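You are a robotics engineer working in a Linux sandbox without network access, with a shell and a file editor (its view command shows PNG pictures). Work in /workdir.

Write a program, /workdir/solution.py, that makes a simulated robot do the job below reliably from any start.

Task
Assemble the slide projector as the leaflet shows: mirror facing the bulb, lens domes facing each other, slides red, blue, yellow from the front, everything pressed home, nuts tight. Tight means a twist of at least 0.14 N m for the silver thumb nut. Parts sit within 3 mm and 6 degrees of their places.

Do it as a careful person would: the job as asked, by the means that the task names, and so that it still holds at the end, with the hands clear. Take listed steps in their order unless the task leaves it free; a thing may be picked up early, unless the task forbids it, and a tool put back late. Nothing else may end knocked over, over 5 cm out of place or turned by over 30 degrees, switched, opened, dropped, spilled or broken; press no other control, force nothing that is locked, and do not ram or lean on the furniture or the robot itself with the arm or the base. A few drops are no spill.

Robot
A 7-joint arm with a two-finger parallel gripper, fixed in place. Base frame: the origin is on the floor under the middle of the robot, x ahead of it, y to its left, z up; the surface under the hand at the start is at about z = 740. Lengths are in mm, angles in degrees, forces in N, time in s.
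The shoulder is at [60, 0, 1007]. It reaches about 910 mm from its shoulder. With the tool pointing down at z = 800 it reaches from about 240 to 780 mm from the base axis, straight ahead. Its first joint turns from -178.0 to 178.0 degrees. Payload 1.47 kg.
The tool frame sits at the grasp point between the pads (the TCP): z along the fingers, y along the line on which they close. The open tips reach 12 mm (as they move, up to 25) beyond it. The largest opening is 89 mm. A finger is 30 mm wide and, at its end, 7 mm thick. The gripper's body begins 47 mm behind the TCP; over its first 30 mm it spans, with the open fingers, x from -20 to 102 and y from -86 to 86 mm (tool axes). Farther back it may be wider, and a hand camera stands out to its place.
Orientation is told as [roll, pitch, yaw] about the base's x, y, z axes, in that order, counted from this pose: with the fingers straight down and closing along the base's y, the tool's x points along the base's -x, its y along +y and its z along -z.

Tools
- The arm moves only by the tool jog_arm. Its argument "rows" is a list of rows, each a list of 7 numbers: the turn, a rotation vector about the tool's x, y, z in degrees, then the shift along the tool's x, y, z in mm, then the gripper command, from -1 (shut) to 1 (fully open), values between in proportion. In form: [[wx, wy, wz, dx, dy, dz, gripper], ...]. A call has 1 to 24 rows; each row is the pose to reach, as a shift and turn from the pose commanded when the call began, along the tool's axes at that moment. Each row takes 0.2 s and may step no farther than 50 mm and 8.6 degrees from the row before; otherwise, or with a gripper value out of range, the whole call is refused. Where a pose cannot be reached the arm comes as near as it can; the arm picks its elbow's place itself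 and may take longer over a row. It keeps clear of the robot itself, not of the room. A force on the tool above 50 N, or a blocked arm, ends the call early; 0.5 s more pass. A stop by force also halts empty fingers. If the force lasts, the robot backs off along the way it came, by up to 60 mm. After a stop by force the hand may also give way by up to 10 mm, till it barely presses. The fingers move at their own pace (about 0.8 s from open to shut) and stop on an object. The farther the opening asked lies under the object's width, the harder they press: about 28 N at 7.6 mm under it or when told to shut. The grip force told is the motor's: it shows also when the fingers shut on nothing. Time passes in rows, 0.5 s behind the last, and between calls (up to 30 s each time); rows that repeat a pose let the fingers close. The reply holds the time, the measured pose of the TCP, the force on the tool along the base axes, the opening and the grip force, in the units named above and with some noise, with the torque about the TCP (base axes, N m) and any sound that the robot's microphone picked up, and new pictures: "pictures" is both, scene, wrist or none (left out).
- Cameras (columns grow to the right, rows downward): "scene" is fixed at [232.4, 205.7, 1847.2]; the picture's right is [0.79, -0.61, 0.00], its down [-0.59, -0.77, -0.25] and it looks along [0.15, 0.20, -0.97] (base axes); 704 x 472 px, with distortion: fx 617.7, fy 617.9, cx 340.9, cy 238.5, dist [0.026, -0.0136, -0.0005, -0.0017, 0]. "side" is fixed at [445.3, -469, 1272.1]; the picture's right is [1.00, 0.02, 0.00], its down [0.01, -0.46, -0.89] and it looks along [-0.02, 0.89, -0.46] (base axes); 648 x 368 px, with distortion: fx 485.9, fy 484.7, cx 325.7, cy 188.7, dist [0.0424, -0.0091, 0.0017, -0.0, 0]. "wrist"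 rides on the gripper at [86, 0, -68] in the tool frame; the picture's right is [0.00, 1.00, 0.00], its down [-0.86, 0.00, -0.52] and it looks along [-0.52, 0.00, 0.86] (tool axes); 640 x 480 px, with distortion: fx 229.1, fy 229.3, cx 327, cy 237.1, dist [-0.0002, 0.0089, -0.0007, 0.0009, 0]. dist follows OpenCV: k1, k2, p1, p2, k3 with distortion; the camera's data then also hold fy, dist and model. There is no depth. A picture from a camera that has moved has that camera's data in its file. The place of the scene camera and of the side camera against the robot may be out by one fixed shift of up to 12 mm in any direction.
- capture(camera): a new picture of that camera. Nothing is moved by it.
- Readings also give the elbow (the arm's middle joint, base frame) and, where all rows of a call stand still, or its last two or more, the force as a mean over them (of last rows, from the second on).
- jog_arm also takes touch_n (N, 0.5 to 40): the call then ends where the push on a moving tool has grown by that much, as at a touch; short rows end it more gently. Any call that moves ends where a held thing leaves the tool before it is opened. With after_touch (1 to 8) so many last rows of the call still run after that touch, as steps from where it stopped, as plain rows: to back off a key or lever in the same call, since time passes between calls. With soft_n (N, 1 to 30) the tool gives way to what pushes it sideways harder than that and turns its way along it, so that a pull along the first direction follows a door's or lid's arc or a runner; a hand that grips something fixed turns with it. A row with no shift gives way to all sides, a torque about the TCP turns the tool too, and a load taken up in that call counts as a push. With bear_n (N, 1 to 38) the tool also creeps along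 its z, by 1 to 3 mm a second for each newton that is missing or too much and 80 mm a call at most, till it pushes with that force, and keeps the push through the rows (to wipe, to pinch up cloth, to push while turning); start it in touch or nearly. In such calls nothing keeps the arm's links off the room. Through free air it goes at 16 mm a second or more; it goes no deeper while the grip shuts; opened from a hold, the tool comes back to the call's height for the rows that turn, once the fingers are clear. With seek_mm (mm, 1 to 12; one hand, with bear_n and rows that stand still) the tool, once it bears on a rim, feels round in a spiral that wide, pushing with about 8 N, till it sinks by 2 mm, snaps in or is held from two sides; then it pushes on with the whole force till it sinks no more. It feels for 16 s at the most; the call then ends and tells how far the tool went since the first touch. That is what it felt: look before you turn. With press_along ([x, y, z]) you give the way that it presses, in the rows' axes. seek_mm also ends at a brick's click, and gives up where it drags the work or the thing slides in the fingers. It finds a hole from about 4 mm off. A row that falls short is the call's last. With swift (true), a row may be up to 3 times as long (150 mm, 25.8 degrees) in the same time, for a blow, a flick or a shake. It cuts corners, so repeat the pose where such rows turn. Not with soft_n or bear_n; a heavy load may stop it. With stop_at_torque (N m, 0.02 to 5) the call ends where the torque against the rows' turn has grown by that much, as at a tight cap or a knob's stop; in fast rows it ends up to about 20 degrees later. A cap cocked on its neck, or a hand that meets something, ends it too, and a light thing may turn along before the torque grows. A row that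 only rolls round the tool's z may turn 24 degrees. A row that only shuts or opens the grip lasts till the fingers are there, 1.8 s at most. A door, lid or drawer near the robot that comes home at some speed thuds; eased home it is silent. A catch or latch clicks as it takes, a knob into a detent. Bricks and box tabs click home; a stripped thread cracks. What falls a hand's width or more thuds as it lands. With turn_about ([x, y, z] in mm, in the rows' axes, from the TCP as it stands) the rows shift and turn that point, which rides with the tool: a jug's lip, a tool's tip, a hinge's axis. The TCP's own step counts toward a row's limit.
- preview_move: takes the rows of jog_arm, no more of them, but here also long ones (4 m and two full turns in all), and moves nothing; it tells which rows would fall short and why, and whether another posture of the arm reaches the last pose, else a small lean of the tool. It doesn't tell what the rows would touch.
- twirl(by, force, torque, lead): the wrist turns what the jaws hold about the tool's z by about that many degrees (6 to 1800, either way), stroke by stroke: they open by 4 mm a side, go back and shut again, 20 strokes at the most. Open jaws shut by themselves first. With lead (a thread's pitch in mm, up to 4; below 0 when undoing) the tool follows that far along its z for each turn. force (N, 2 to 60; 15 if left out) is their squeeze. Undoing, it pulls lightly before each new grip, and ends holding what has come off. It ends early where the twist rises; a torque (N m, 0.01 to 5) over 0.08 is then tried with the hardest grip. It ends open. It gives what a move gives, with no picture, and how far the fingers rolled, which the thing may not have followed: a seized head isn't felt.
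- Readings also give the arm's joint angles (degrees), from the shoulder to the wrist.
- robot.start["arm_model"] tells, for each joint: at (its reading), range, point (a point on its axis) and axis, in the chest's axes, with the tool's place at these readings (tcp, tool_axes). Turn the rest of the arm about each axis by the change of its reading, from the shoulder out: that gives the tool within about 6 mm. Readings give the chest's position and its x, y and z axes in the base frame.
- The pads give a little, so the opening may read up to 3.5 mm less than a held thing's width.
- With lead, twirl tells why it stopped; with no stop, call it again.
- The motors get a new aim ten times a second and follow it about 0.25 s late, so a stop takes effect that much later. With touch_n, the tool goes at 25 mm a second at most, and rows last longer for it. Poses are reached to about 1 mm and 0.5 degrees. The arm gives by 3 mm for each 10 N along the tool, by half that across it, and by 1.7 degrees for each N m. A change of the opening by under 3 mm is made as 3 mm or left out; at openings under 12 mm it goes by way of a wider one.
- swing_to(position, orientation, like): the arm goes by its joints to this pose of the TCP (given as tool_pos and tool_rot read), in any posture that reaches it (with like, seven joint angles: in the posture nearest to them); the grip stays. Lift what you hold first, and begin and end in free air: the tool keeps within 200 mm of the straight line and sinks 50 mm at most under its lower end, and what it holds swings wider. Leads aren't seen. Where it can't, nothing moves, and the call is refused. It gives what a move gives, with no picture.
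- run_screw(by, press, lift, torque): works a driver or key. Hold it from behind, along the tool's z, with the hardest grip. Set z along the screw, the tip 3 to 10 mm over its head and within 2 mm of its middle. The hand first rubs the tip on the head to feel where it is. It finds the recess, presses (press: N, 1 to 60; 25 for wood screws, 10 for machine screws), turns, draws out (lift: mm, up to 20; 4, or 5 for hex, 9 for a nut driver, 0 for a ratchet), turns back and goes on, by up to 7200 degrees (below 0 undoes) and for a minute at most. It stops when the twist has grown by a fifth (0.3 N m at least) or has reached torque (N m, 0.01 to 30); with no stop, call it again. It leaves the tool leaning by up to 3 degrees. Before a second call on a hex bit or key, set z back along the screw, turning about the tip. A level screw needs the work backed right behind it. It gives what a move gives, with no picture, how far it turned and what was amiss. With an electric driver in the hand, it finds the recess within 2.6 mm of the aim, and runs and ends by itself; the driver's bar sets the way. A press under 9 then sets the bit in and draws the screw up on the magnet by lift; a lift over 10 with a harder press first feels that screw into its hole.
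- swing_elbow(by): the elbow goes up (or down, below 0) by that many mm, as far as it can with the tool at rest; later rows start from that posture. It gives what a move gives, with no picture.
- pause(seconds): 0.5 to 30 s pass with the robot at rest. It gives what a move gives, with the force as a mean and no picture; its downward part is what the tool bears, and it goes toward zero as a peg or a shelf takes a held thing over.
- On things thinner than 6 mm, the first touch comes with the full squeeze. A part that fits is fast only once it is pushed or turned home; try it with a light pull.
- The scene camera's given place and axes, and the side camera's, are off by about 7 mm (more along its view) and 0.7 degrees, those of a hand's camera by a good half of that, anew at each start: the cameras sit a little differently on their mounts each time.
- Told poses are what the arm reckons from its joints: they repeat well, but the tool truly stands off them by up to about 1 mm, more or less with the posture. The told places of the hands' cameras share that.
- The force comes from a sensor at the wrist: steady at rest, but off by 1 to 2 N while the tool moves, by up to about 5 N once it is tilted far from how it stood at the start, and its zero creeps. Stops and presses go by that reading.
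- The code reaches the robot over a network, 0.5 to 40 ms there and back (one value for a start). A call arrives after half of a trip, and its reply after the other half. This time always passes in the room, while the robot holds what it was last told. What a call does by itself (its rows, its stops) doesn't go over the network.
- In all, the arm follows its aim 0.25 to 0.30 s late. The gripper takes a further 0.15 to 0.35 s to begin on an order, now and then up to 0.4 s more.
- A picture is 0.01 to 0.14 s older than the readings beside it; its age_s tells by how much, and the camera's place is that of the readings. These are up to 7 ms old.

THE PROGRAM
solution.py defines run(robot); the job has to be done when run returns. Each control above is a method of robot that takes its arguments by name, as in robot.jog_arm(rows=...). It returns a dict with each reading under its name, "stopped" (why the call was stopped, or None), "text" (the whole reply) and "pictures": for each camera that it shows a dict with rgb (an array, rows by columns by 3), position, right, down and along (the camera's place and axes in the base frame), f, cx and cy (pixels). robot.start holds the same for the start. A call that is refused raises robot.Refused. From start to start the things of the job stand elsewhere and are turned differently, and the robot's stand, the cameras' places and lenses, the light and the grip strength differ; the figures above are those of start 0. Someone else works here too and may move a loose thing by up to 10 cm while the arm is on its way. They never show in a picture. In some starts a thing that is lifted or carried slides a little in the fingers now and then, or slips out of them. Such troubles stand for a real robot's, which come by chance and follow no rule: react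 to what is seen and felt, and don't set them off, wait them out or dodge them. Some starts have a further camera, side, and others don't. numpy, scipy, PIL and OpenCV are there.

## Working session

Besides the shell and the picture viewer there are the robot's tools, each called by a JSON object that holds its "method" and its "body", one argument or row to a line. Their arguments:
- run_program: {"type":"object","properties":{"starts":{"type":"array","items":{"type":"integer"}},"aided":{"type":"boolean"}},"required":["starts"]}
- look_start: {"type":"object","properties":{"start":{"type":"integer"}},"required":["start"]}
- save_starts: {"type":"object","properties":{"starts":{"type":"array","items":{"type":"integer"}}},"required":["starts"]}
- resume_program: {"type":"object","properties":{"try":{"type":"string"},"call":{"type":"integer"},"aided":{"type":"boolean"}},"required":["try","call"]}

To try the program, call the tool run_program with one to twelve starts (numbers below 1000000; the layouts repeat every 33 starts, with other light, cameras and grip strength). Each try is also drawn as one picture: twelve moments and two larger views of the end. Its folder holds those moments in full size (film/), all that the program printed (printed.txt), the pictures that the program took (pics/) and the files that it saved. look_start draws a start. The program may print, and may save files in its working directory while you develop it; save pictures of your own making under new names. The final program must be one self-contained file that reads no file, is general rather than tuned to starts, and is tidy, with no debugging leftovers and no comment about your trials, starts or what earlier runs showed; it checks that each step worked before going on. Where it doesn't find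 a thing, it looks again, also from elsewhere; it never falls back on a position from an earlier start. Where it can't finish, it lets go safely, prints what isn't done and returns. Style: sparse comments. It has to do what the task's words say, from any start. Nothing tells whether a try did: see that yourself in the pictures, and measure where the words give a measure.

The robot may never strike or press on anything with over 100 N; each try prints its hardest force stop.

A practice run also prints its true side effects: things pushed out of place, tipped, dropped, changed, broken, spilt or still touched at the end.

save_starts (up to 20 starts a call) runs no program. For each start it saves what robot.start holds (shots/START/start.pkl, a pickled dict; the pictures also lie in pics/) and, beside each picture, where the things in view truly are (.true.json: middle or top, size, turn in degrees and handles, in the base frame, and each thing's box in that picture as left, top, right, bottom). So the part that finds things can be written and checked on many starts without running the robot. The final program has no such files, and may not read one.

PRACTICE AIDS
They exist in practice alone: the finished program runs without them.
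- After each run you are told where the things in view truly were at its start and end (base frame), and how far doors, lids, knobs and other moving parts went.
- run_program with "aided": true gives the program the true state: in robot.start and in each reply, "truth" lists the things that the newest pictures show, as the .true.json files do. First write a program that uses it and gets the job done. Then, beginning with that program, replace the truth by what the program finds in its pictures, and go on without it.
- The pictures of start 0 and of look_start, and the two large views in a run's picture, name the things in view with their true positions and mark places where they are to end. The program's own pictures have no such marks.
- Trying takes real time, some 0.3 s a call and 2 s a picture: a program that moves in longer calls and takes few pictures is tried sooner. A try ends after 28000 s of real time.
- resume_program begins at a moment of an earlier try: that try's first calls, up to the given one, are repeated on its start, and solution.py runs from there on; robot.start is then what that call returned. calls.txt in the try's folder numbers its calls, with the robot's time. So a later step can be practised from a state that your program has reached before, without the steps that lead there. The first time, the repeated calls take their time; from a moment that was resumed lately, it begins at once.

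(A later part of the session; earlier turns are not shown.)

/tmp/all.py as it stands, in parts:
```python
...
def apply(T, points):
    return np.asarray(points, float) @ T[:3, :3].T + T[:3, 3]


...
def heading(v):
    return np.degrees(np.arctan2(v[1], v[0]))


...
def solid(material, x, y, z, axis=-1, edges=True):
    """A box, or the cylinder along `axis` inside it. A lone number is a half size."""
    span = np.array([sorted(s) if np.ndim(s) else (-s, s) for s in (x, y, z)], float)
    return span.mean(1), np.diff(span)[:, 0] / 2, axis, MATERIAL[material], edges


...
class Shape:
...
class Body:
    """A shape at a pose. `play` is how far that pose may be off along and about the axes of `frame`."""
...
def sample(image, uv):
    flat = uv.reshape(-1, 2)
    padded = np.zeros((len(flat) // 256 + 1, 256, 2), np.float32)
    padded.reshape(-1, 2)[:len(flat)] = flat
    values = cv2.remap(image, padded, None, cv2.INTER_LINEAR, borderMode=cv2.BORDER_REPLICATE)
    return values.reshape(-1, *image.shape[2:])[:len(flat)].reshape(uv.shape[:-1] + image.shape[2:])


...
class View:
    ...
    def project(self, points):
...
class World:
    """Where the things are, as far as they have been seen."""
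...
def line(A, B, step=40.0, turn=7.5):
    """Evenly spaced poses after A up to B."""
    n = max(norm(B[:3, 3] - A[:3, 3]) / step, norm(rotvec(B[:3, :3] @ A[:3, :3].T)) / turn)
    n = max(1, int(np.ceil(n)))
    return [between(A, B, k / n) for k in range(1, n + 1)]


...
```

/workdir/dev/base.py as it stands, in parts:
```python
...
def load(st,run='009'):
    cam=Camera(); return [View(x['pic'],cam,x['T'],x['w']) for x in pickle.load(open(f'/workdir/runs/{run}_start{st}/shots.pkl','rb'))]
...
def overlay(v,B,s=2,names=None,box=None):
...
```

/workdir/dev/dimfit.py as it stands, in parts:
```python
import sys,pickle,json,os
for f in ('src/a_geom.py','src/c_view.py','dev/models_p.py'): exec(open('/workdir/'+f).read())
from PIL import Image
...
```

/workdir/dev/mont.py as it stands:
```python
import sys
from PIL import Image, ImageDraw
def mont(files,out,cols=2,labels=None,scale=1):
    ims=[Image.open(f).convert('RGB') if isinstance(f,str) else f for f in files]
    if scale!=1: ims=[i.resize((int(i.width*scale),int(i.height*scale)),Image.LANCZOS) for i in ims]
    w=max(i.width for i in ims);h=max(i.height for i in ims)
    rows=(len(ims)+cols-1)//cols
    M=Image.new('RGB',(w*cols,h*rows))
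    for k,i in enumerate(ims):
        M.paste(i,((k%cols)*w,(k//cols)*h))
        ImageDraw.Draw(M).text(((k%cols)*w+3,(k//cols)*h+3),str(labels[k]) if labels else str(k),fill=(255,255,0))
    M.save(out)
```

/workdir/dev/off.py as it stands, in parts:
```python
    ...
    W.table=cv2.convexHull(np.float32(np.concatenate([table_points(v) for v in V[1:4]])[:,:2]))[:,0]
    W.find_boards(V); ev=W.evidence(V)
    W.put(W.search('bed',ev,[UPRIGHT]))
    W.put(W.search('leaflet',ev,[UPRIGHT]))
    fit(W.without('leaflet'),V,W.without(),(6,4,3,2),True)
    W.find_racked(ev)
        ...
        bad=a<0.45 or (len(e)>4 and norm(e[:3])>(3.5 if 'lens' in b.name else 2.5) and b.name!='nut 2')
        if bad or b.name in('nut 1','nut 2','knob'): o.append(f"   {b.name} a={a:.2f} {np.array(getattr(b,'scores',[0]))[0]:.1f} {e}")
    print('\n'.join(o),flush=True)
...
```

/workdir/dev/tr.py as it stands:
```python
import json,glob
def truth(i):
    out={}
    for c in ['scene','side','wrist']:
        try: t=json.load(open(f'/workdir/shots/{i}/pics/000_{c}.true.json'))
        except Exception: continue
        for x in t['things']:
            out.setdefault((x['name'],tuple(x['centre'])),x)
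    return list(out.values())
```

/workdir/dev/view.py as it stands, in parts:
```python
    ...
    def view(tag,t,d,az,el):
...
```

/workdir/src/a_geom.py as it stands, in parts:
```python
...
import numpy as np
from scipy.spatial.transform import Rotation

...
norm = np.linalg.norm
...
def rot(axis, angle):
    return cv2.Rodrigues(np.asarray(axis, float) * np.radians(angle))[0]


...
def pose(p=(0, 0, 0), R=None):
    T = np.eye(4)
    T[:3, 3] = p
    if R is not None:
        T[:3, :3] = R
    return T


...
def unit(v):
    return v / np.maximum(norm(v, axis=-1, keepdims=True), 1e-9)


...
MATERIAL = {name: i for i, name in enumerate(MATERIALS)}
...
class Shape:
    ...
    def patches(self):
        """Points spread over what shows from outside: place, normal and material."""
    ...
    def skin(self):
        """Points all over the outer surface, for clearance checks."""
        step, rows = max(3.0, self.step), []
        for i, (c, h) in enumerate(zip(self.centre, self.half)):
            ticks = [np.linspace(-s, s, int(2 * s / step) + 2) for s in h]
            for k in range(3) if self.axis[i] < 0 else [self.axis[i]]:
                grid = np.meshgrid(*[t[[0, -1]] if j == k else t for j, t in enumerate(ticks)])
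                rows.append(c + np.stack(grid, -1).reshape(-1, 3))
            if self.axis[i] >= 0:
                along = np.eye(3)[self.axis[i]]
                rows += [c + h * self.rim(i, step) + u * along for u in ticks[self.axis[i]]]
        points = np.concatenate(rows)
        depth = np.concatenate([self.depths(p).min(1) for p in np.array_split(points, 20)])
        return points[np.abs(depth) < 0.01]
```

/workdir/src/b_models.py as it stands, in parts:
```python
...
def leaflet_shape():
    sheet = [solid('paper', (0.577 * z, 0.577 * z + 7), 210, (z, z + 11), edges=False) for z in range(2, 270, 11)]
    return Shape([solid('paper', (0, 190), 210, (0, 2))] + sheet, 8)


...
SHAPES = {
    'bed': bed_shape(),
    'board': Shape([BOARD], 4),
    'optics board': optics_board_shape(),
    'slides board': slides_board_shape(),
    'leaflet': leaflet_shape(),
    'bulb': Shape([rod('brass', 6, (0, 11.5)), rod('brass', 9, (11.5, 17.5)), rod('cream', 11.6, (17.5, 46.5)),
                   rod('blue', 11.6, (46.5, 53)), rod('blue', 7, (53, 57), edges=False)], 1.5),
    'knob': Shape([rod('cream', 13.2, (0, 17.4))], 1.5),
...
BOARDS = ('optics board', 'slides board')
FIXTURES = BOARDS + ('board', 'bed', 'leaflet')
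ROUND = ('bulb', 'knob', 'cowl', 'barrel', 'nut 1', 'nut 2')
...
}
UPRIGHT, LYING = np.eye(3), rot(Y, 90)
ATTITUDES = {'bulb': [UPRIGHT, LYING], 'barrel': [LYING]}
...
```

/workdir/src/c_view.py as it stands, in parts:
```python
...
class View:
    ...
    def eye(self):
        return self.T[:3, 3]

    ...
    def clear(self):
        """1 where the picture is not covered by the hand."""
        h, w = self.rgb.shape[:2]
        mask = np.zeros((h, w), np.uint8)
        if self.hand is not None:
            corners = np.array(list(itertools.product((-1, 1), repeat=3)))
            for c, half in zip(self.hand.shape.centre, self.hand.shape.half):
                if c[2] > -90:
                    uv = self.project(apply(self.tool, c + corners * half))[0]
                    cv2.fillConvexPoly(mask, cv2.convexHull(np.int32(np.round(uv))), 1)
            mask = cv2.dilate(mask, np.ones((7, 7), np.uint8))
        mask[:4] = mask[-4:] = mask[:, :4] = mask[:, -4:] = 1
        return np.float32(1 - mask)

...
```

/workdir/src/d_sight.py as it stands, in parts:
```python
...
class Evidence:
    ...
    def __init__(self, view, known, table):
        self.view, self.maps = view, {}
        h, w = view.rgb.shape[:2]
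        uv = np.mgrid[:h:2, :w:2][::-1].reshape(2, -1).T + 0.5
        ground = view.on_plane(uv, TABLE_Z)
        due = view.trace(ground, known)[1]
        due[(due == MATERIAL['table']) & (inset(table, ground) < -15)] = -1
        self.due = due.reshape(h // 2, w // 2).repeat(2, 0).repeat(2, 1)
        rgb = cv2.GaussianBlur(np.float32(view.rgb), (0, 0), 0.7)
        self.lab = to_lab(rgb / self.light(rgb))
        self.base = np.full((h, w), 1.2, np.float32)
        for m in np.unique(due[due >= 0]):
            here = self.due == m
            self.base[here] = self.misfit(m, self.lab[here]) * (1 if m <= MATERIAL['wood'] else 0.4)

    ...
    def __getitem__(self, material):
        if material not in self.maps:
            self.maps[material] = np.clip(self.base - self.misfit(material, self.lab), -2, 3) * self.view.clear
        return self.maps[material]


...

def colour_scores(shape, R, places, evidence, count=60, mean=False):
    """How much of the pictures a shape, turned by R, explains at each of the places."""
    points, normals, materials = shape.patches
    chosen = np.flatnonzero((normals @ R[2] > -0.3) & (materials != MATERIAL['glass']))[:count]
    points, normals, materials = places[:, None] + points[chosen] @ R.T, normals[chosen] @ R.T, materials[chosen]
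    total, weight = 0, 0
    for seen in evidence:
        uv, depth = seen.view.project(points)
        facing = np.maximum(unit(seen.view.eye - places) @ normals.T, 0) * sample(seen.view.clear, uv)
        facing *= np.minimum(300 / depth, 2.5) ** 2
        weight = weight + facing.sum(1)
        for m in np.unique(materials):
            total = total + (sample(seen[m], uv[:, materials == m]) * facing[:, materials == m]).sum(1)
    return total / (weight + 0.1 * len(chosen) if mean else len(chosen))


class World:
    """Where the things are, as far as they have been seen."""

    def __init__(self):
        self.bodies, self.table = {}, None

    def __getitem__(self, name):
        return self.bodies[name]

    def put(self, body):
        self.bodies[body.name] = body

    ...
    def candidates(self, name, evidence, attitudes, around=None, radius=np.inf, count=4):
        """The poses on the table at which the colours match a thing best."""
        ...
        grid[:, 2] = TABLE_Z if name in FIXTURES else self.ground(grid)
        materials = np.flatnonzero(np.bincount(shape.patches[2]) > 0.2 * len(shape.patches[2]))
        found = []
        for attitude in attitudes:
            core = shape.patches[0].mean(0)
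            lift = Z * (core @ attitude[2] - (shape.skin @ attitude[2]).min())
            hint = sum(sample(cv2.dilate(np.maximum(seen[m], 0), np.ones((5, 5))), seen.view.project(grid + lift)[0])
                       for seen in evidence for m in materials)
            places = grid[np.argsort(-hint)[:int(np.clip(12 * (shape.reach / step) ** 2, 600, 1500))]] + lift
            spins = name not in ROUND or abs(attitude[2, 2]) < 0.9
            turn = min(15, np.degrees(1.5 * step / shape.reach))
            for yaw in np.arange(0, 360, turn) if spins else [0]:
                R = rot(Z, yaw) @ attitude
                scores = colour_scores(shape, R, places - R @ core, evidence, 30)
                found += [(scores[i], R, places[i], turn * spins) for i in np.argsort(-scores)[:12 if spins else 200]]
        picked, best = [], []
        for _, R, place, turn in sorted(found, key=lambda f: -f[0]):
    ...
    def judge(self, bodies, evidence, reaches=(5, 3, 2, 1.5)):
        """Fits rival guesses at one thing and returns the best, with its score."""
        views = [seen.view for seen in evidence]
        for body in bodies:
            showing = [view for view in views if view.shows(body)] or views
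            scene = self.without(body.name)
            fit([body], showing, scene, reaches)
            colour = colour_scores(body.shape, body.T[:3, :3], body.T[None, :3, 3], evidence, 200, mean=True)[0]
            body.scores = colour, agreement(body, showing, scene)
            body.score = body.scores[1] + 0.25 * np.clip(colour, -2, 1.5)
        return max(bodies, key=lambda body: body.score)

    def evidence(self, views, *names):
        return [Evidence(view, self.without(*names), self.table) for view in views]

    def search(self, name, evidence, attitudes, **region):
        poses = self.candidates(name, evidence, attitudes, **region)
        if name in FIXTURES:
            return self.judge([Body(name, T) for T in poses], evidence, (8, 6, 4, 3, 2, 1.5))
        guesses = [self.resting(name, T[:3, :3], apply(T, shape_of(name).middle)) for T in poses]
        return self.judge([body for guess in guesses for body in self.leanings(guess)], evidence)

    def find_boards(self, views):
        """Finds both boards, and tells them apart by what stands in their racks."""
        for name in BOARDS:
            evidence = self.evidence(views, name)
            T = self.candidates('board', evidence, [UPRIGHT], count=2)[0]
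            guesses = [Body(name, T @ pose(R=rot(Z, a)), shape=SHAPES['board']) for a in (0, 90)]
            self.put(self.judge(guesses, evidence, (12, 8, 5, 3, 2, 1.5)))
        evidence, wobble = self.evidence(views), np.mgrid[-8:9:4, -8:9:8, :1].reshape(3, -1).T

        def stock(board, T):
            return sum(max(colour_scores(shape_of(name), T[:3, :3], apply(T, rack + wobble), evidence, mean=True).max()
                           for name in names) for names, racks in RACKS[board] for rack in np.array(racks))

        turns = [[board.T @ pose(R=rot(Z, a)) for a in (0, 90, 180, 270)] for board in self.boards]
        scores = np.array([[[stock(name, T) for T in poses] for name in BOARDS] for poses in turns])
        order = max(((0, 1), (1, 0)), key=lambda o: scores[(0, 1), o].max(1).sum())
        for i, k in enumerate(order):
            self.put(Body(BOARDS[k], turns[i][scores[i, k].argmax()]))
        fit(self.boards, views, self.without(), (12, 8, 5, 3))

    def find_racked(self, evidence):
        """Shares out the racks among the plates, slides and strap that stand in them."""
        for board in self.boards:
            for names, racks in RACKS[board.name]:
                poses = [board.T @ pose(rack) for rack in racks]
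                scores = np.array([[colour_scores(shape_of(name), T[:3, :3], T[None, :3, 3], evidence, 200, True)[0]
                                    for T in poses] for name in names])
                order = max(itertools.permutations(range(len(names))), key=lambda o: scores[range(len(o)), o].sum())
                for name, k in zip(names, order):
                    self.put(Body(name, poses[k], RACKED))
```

```bash
cd /workdir && python3 - <<'E'
s=open('src/d_sight.py').read()
a=s.index("def colour_scores"); b=s.index("class World")
s=s[:a]+'''def colour_scores(shape, R, places, evidence, count=60):
    """How well a shape, turned by R, matches the colours at each of the places, and ends where they end."""
    points, normals, materials = shape.patches
    chosen = np.flatnonzero((normals @ R[2] > -0.3) & (materials != MATERIAL['glass']))[:count]
    points, normals, materials = places[:, None] + points[chosen] @ R.T, normals[chosen] @ R.T, materials[chosen]
    halo, outward = footprint(shape, R, count // 2)
    total = weight = spill = rim = 0
    for seen in evidence:
        to_eye = unit(seen.view.eye - places - R @ shape.middle)
        uv, depth = seen.view.project(points)
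        facing = np.maximum(to_eye @ normals.T, 0) * sample(seen.usable, uv) * np.minimum(300 / depth, 2) ** 2
        weight = weight + facing.sum(1)
        for m in np.unique(materials):
            total = total + (sample(seen[m], uv[:, materials == m]) * facing[:, materials == m]).sum(1)
        uv, depth = seen.view.project(places[:, None] + halo)
        facing = (to_eye @ outward.T > -0.05) * sample(seen.usable, uv) * np.minimum(300 / depth, 2) ** 2
        rim = rim + facing.sum(1)
        spill = spill + (np.maximum(sample(seen[shape.main], uv), 0) * facing).sum(1)
    return total / (weight + 0.15 * len(chosen)) - spill / (rim + 0.1 * len(halo))


def footprint(shape, R, count):
    """Points on the ground just around a shape, and the outward directions there."""
    corners = shape.corners @ R.T
    hull = cv2.convexHull(np.float32(corners[:, :2]))[:, 0]
    sides = np.roll(hull, -1, 0) - hull
    ends = np.cumsum(norm(sides, axis=1))
    along = (np.arange(count) + 0.5) / count * ends[-1]
    i = np.searchsorted(ends, along)
    outward = unit(sides[i])[:, ::-1] * (1, -1)
    points = hull[i] + sides[i] - unit(sides[i]) * (ends[i] - along)[:, None] + (3 + 0.04 * shape.reach) * outward
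    return np.c_[points, np.full(count, corners[:, 2].min())], np.c_[outward, np.zeros(count)]


'''+s[b:]
s=s.replace(", mean=True","").replace("200, True)","200)")
s=s.replace("< -15)] = -1","< -3)] = -1")
s=s.replace("self.base = np.full((h, w), 1.2, np.float32)","self.usable = view.clear * (self.due >= 0) * (self.due != MATERIAL['paper'])\n        self.base = np.zeros((h, w), np.float32)")
s=s.replace(", -2, 3) * self.view.clear",", -2, 3) * self.usable")
s=s.replace('''            T = self.candidates('board', evidence, [UPRIGHT], count=2)[0]
            guesses = [Body(name, T @ pose(R=rot(Z, a)), shape=SHAPES['board']) for a in (0, 90)]
''','''            guesses = [Body(name, T @ pose(R=rot(Z, a)), shape=SHAPES['board'])
                       for T in self.candidates('board', evidence, [UPRIGHT]) for a in (0, 90)]
''')
s=s.replace("12 * (shape.reach / step) ** 2, 600, 1500","16 * (shape.reach / step) ** 2, 600, 3000")
open('src/d_sight.py','w').write(s)
s=open('src/a_geom.py').read()
s=s.replace("from scipy.spatial.transform","from scipy.spatial import ConvexHull\nfrom scipy.spatial.transform")
s=s.replace('''        return points[np.abs(depth) < 0.01]
''','''        return points[np.abs(depth) < 0.01]

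    @cached_property
    def corners(self):
        return self.skin[ConvexHull(self.skin).vertices]

    @cached_property
    def main(self):
        """The material that shows most."""
        return np.bincount(self.patches[2][self.patches[2] != MATERIAL['glass']]).argmax()
''')
open('src/a_geom.py','w').write(s)
s=open('dev/off.py').read()
s=s.replace('''    W.find_boards(V); ev=W.evidence(V)
    W.put(W.search('bed',ev,[UPRIGHT]))
    W.put(W.search('leaflet',ev,[UPRIGHT]))
''','''    W.put(W.search('leaflet',W.evidence(V),[UPRIGHT]))
    W.find_boards(V); ev=W.evidence(V)
    W.put(W.search('bed',ev,[UPRIGHT]))
''').replace("if bad or b.name in('nut 1','nut 2','knob')","if bad and (a>0 or len(e)==4)")
open('dev/off.py','w').write(s)
E
cat > dev/off.sh <<'E'
cd /workdir; export OMP_NUM_THREADS=1 OPENBLAS_NUM_THREADS=1; (python3 dev/off.py 21 13 35 9 20 > /tmp/1.txt 2>&1 &  python3 dev/off.py 6 11 19 26 30 > /tmp/2.txt 2>&1; wait); cat /tmp/1.txt /tmp/2.txt
E
bash dev/off.sh
```

```text
21 t=19+19 [-5.41 -1.88  3.84  0.44  0.34 -0.02]
   leaflet a=0.37 1.2 [586. 646. 879.  45.]
   bulb a=0.15 1.1 [351.6 411.9 -28.5  95.3  89.6   0. ]
   nut 1 a=0.30 -0.0 [215.8 450.9 -12.   45.    5.6   0. ]
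   nut 2 a=0.29 -0.0 [184.  489.4  -8.8  45.    0.1   0. ]
13 t=18+19 [ 0.9  -0.07 -0.74 -0.27 -0.01 -0.21]
   knob a=0.66 0.5 [ 1.3 -0.2 -3.6 98.6  1.2  0. ]
   nut 1 a=0.70 0.6 [ 35.2 -37.5  -0.2  46.2   0.3   0. ]
35 t=15+17 [ 1.54  5.    1.4   0.07  0.1  -0.09]
   leaflet a=0.22 0.9 [ 779.  623.  879. -139.]
   carrier a=0.19 1.4 [-70.  469.7 -10.9 174.5   0.9   0. ]
   nut 1 a=0.36 0.0 [-393.3  870.9   -8.5  -62.     0.8    0. ]
   nut 2 a=0.31 -0.0 [-410.5  864.3   -8.8  -62.     0.4    0. ]
9 t=17+18 [ 1.44  3.68 -5.22 -0.35 -0.09 -0.12]
   leaflet a=0.05 1.5 [ 492.  663.  878. -157.]
   carrier a=0.11 1.2 [162.4 221.2  -7.9  -7.1   1.4   0. ]
   bulb a=0.14 0.5 [271.9 297.1  -7.6  43.3   3.4   0. ]
   nut 2 a=0.28 0.0 [ 89.4 353.8  -9.   32.2  17.8   0. ]
20 t=18+17 [ 4.19 -1.01 -4.7   0.43 -0.06 -0.25]
   leaflet a=0.09 1.1 [664. 606. 879.  45.]
6 t=18+20 [ 0.85  2.   -6.05 -0.54  0.35 -0.31]
   lens 1 a=0.36 0.0 [ 0.8 -0.6 -0.1  0.3  0.   0. ]
   filter a=0.43 0.0 [ 0.8  0.4 -0.2  0.5  0.3  0. ]
   nut 1 a=0.24 0.7 [-496.2  393.5    3.4   33.8   48.6    0. ]
   nut 2 a=0.37 0.1 [-1.1 -3.8 -0.1 47.1  1.4  0. ]
11 t=18+18 [ 0.66  0.16  2.72 -0.1   0.37  0.01]
   leaflet a=0.15 1.2 [612. 744. 879.  48.]
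   nut 1 a=0.28 0.0 [173.4 403.9 -11.3  36.    7.2   0. ]
   nut 2 a=0.37 0.0 [ 99.8 389.5  -9.1  44.8   1.    0. ]
19 t=15+18 [ 1.22 -2.08 -2.41 -0.5   0.32 -0.07]
   leaflet a=0.10 1.2 [685. 682. 879. -43.]
   optics board a=0.33 0.0 [193. 570. 752. -32.]
   bed a=0.33 0.6 [ 0.4  3.6 -0.2  0.2  0.   0. ]
   mirror a=0.37 0.0 [-1.1  2.8 -0.   1.3  0.3  0. ]
   lens 1 a=0.37 0.0 [-2.3  2.3 -0.2  0.7  0.2  0. ]
   lens 2 a=0.32 0.0 [-1.1  2.3 -0.2  0.4  0.8  0. ]
   filter a=0.31 0.0 [-0.4  2.6  0.1  0.7  0.6  0. ]
   blue slide a=0.24 0.0 [0.8 5.  0.1 0.4 0.  0. ]
   yellow slide a=0.46 0.0 [1.8 4.  0.1 0.4 0.3 0. ]
   strap a=0.47 0.0 [1.4 4.5 0.1 0.3 0.3 0. ]
   house a=0.45 2.1 [-2.8  3.6 -1.6 -0.1  0.2  0. ]
   barrel a=0.40 0.9 [  2.3   4.6  -1.4   0.5  88.3 150. ]
   carrier a=0.19 1.8 [ 55.8 218.4 -11.1  88.9   2.    0. ]
   cowl a=0.49 1.7 [ -1.6   3.   -1.4 164.7   0.5   0. ]
   bulb a=0.12 1.2 [262.6 480.6 -10.6 -44.7  94.8  90. ]
   knob a=0.18 1.0 [ -82.8  413.7   -8.1 -107.1    6.     0. ]
   nut 1 a=0.10 0.6 [152.7 522.8  -8.7  45.9   2.    0. ]
   nut 2 a=0.21 0.2 [-394.1  413.6   -5.2   45.9    3.4    0. ]
26 t=17+19 [ 2.4  -3.52 -1.97  0.1   0.02  0.25]
   leaflet a=0.05 1.5 [610. 576. 879.  37.]
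   nut 1 a=0.81 0.3 [ 37.2 -36.9  -1.2  49.2   1.    0. ]
30 t=18+19 [-0.73  3.53  5.78  0.07 -0.32  0.19]
   leaflet a=0.10 1.5 [621. 503. 878.  49.]
   bed a=0.11 0.3 [ -64.8  -35.3   -0.1 -179.7    0.     0. ]
   mirror a=0.53 0.0 [-2.3 -1.8 -0.   0.1  0.2  0. ]
   lens 2 a=0.29 0.0 [-1.2 -0.2 -0.  -0.1  0.   0. ]
   house a=0.63 1.9 [-2.6 -0.5 -2.   0.5  5.2  5. ]
   cowl a=0.71 1.3 [ -2.6  -1.3  -2.2 -50.7   0.4   0. ]
   bulb a=0.50 1.5 [-2.2 -1.6  0.2 94.  84.6 90. ]
```

```bash
cd /workdir && cat > /tmp/v.py <<'E'
exec(open('/workdir/dev/base.py').read())
ims=[]
for st in (9,26,19,30):
    V=load(st); W=World(); P,W.table,_=pickle.load(open(f'/tmp/w{st}.pkl','rb'))
    ev=W.evidence(V); C=W.candidates('leaflet',ev,[UPRIGHT])
    print(st,[(T[:2,3].round(0).tolist(),round(heading(T[:3,0])),round(float(colour_scores(SHAPES['leaflet'],T[:3,:3],T[None,:3,3],ev,200)[0]),2)) for T in C])
    ims.append(overlay(V[2],[Body('leaflet',C[0])],1)); ims.append(Image.fromarray(np.uint8((ev[2][MATERIAL['paper']]+2)*51)))
mont(ims,'/tmp/m.png',4,None,0.6)
E
python3 /tmp/v.py
```

```text
9 [([581.0, 702.0], -155, 1.63), ([617.0, 729.0], -99, 1.24), ([620.0, 642.0], -133, 1.12), ([415.0, 832.0], -32, 0.95)]
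26 [([661.0, 624.0], -140, 1.8), ([532.0, 529.0], 36, 1.65), ([754.0, 508.0], -127, 1.39), ([722.0, 618.0], -53, 1.17)]
19 [([703.0, 574.0], -130, 1.81), ([669.0, 586.0], -167, 1.55), ([712.0, 466.0], -163, 1.41), ([611.0, 738.0], -44, 1.3)]
30 [([701.0, 532.0], -122, 1.84), ([641.0, 568.0], -143, 1.82), ([564.0, 433.0], 50, 1.62), ([698.0, 465.0], -151, 1.31)]
```

View /tmp/m.png

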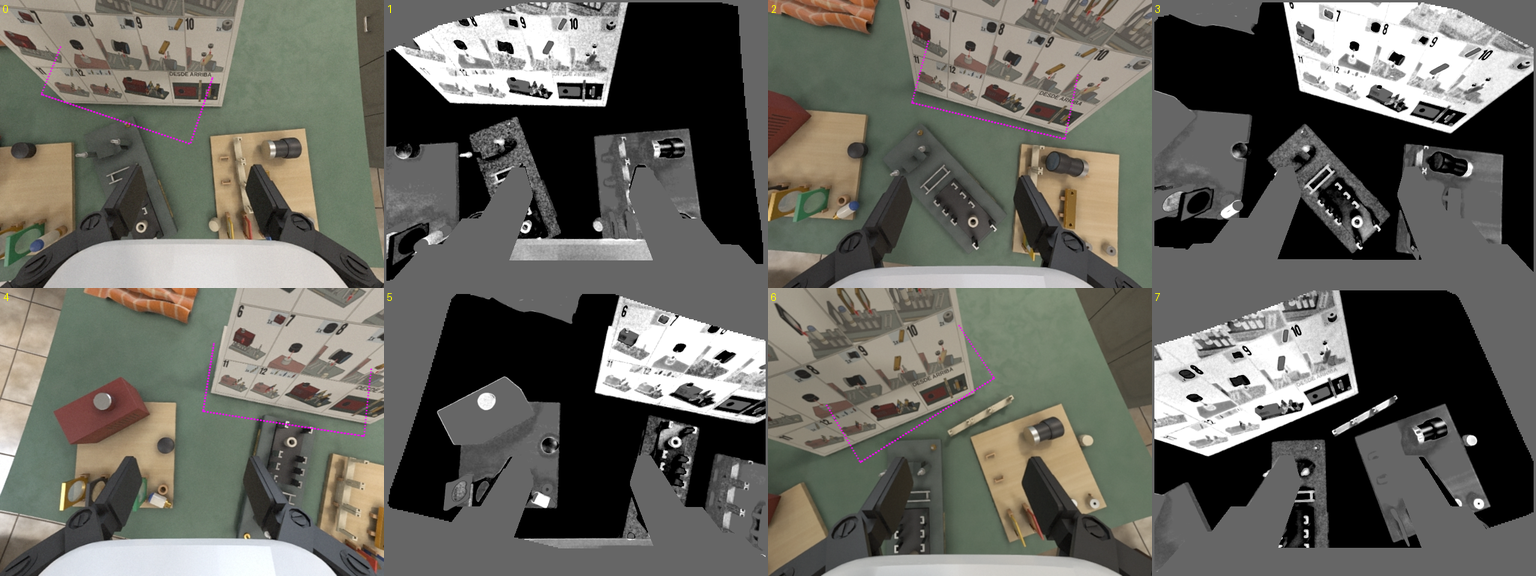

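```bash
cd /workdir && python3 - <<'E'
s=open('src/d_sight.py').read()
s=s.replace('''        poses = self.candidates(name, evidence, attitudes, **region)
        if name in FIXTURES:
            return self.judge([Body(name, T) for T in poses], evidence, (8, 6, 4, 3, 2, 1.5))
''','''        poses = self.candidates(name, evidence, attitudes, **region)
''')
s=s.replace('''    def find_boards''','''    def find_leaflet(self, evidence):
        """Finds the leaflet by its bottom edge; it faces the robot."""
        poses = [T if T[:2, 0] @ T[:2, 3] > 0 else T @ pose(30 * X, HALF_TURN)
                 for T in self.candidates('hem', evidence, [UPRIGHT])]
        return self.judge([Body('leaflet', T) for T in poses], evidence, (8, 6, 4, 3))

    def find_bed(self, evidence, **region):
        poses = self.candidates('bed', evidence, [UPRIGHT], count=5, **region)
        guesses = [Body('bed', T @ pose(R=R)) for T in poses for R in (UPRIGHT, HALF_TURN)]
        return self.judge(guesses, evidence, (10, 6, 4, 3, 2, 1.5))

    def find_boards''')
open('src/d_sight.py','w').write(s)
s=open('src/b_models.py').read()
s=s.replace("    'leaflet': leaflet_shape(),\n","    'leaflet': leaflet_shape(),\n    'hem': Shape([solid('paper', (0, 30), 210, (0, 2))], 8),\n").replace("'bed', 'leaflet')","'bed', 'leaflet', 'hem')")
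s=s.replace("UPRIGHT, LYING = np.eye(3), rot(Y, 90)","UPRIGHT, LYING, HALF_TURN = np.eye(3), rot(Y, 90), rot(Z, 180)")
open('src/b_models.py','w').write(s)
s=open('src/c_view.py').read()
s=s.replace("            mask = cv2.dilate(mask, np.ones((7, 7), np.uint8))\n","            mask = cv2.dilate(mask, np.ones((7, 7), np.uint8))\n            mask[int(0.79 * h):] = 1\n")
open('src/c_view.py','w').write(s)
s=open('dev/off.py').read()
s=s.replace("W.search('leaflet',W.evidence(V),[UPRIGHT])","W.find_leaflet(W.evidence(V))").replace("W.search('bed',ev,[UPRIGHT])","W.find_bed(ev)")
open('dev/off.py','w').write(s)
E
bash dev/off.sh
```

```text
21 t=26+20 [-5.35 -2.07  3.86  0.41  0.33 -0.03]
   bulb a=0.12 1.1 [353.2 407.9 -28.4 -84.1  90.    0. ]
   nut 2 a=0.29 0.7 [ 36.9 -45.3   0.   45.    0.3   0. ]
13 t=24+19 [ 0.84 -0.06 -0.75 -0.28 -0.   -0.21]
   red slide a=0.42 0.0 [-0.7 -0.1 -0.3  0.5  0.1  0. ]
   nut 1 a=0.71 0.6 [ 35.2 -37.5  -0.2  46.7   0.5   0. ]
   nut 2 a=0.25 0.0 [-110.7  799.7   -4.7   50.     1.2    0. ]
35 t=24+16 [ 1.5   4.83  1.24  0.04  0.1  -0.09]
   leaflet a=0.14 1.0 [781. 628. 878.  41.]
   nut 1 a=0.64 -0.0 [ 38.8 -37.2  -0.2 -59.6   3.    0. ]
   nut 2 a=0.45 -0.2 [-142.4  610.4   -9.9  -61.7    1.2    0. ]
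9 t=25+19 [ 1.31  3.71 -5.3  -0.34 -0.07 -0.13]
   house a=0.37 1.3 [ 0.7 -4.3  0.1 -3.2  3.2  6. ]
   carrier a=0.51 0.9 [-84.8 560.3  -8.8  -3.    2.7   0. ]
   bulb a=0.29 0.7 [314.3 413.6 -28.6  90.   88.    0. ]
20 t=24+17 [ 4.11 -1.1  -4.68  0.41 -0.05 -0.24]
   leaflet a=0.06 1.1 [665. 608. 879.  45.]
   barrel a=0.44 1.0 [-0.8  0.5  0.7  0.8 79.4 13. ]
   knob a=0.62 1.9 [ -2.3   1.5   2.2 -31.2  37.9  35. ]
   nut 1 a=0.65 0.5 [ 26.8 -48.8  -1.  -40.8   1.7   0. ]
6 t=26+19 [ 0.74  2.04 -6.01 -0.54  0.36 -0.32]
   leaflet a=0.19 0.3 [630. 482. 878.  39.]
   red slide a=0.45 0.0 [0.3 0.8 0.1 0.6 0.7 0. ]
   bulb a=0.45 2.0 [  0.3   0.8   1.7 -99.1  88.   90. ]
   nut 1 a=0.45 0.3 [-1.  -3.1  0.1 49.3  3.   0. ]
   nut 2 a=0.23 0.2 [-77.3 847.3  -7.5  45.4   1.5   0. ]
11 t=24+17 [ 0.72  0.17  2.73 -0.09  0.36  0.02]
   leaflet a=0.30 1.1 [614. 743. 878.  48.]
   nut 2 a=0.29 0.1 [ 60.5 425.   -8.8  45.1   2.4   0. ]
19 t=24+16 [ 3.68  1.32 -2.07 -0.3   0.32  0.05]
   leaflet a=0.03 0.3 [683. 525. 879.  47.]
   bulb a=0.14 1.3 [285.1 465.8 -10.8 -78.7  90.6  90. ]
   knob a=0.32 1.1 [-548.5  333.     4.2 -104.6    1.9    0. ]
   nut 2 a=0.36 0.0 [168.4 311.4  -6.9  44.9   3.9   0. ]
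26 t=25+18 [ 2.27 -3.72 -1.92  0.06  0.03  0.26]
   leaflet a=0.31 1.5 [615. 574. 879.  37.]
   nut 1 a=0.81 0.3 [ 37.2 -36.9  -1.3  44.    0.9   0. ]
30 t=24+19 [-0.95  3.45  5.83  0.06 -0.29  0.21]
   leaflet a=0.14 1.5 [620. 502. 878.  49.]
   bed a=0.43 1.0 [-0.6 -0.5 -0.1 -0.1  0.1  0. ]
   mirror a=0.47 0.0 [-2.1 -1.5 -0.   0.2  0.1  0. ]
   lens 2 a=0.26 0.0 [-1.  -0.5 -0.1  0.2  0.1  0. ]
   house a=0.64 1.9 [-2.5 -0.3 -2.1  0.5  5.2  5. ]
   cowl a=0.71 1.3 [ -2.8  -1.1  -2.3 -51.8   0.3   0. ]
   bulb a=0.49 1.5 [-2.2 -1.4  0.3 94.3 84.5 90. ]
```

```bash
cd /workdir && cat > /tmp/v.py <<'E'
exec(open('/workdir/dev/base.py').read())
ims=[]
for st,k in ((19,2),(20,2),(21,2),(9,2),(19,1),(20,1),(21,1),(9,3)):
    V=load(st); W=World(); P,W.table,V[0].camera.offset=pickle.load(open(f'/tmp/w{st}.pkl','rb'))
    B=[Body(n,T) for n,T in P.items() if n in('leaflet','bulb','carrier','knob','nut 2','house')]
    v=V[k]; im=np.array(overlay(v,B,1))
    for s in (-1,1):
        u=v.project(apply(P['leaflet'],[[0,s*210,2],[0.577*150,s*210,150]]))[0]; cv2.line(im,np.int32(u[0]),np.int32(u[1]),(0,255,255))
    ims.append(Image.fromarray(im[:330]))
mont(ims,'/tmp/m.png',4,None,0.62)
E
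python3 /tmp/v.py
```

```text
(no output)
```

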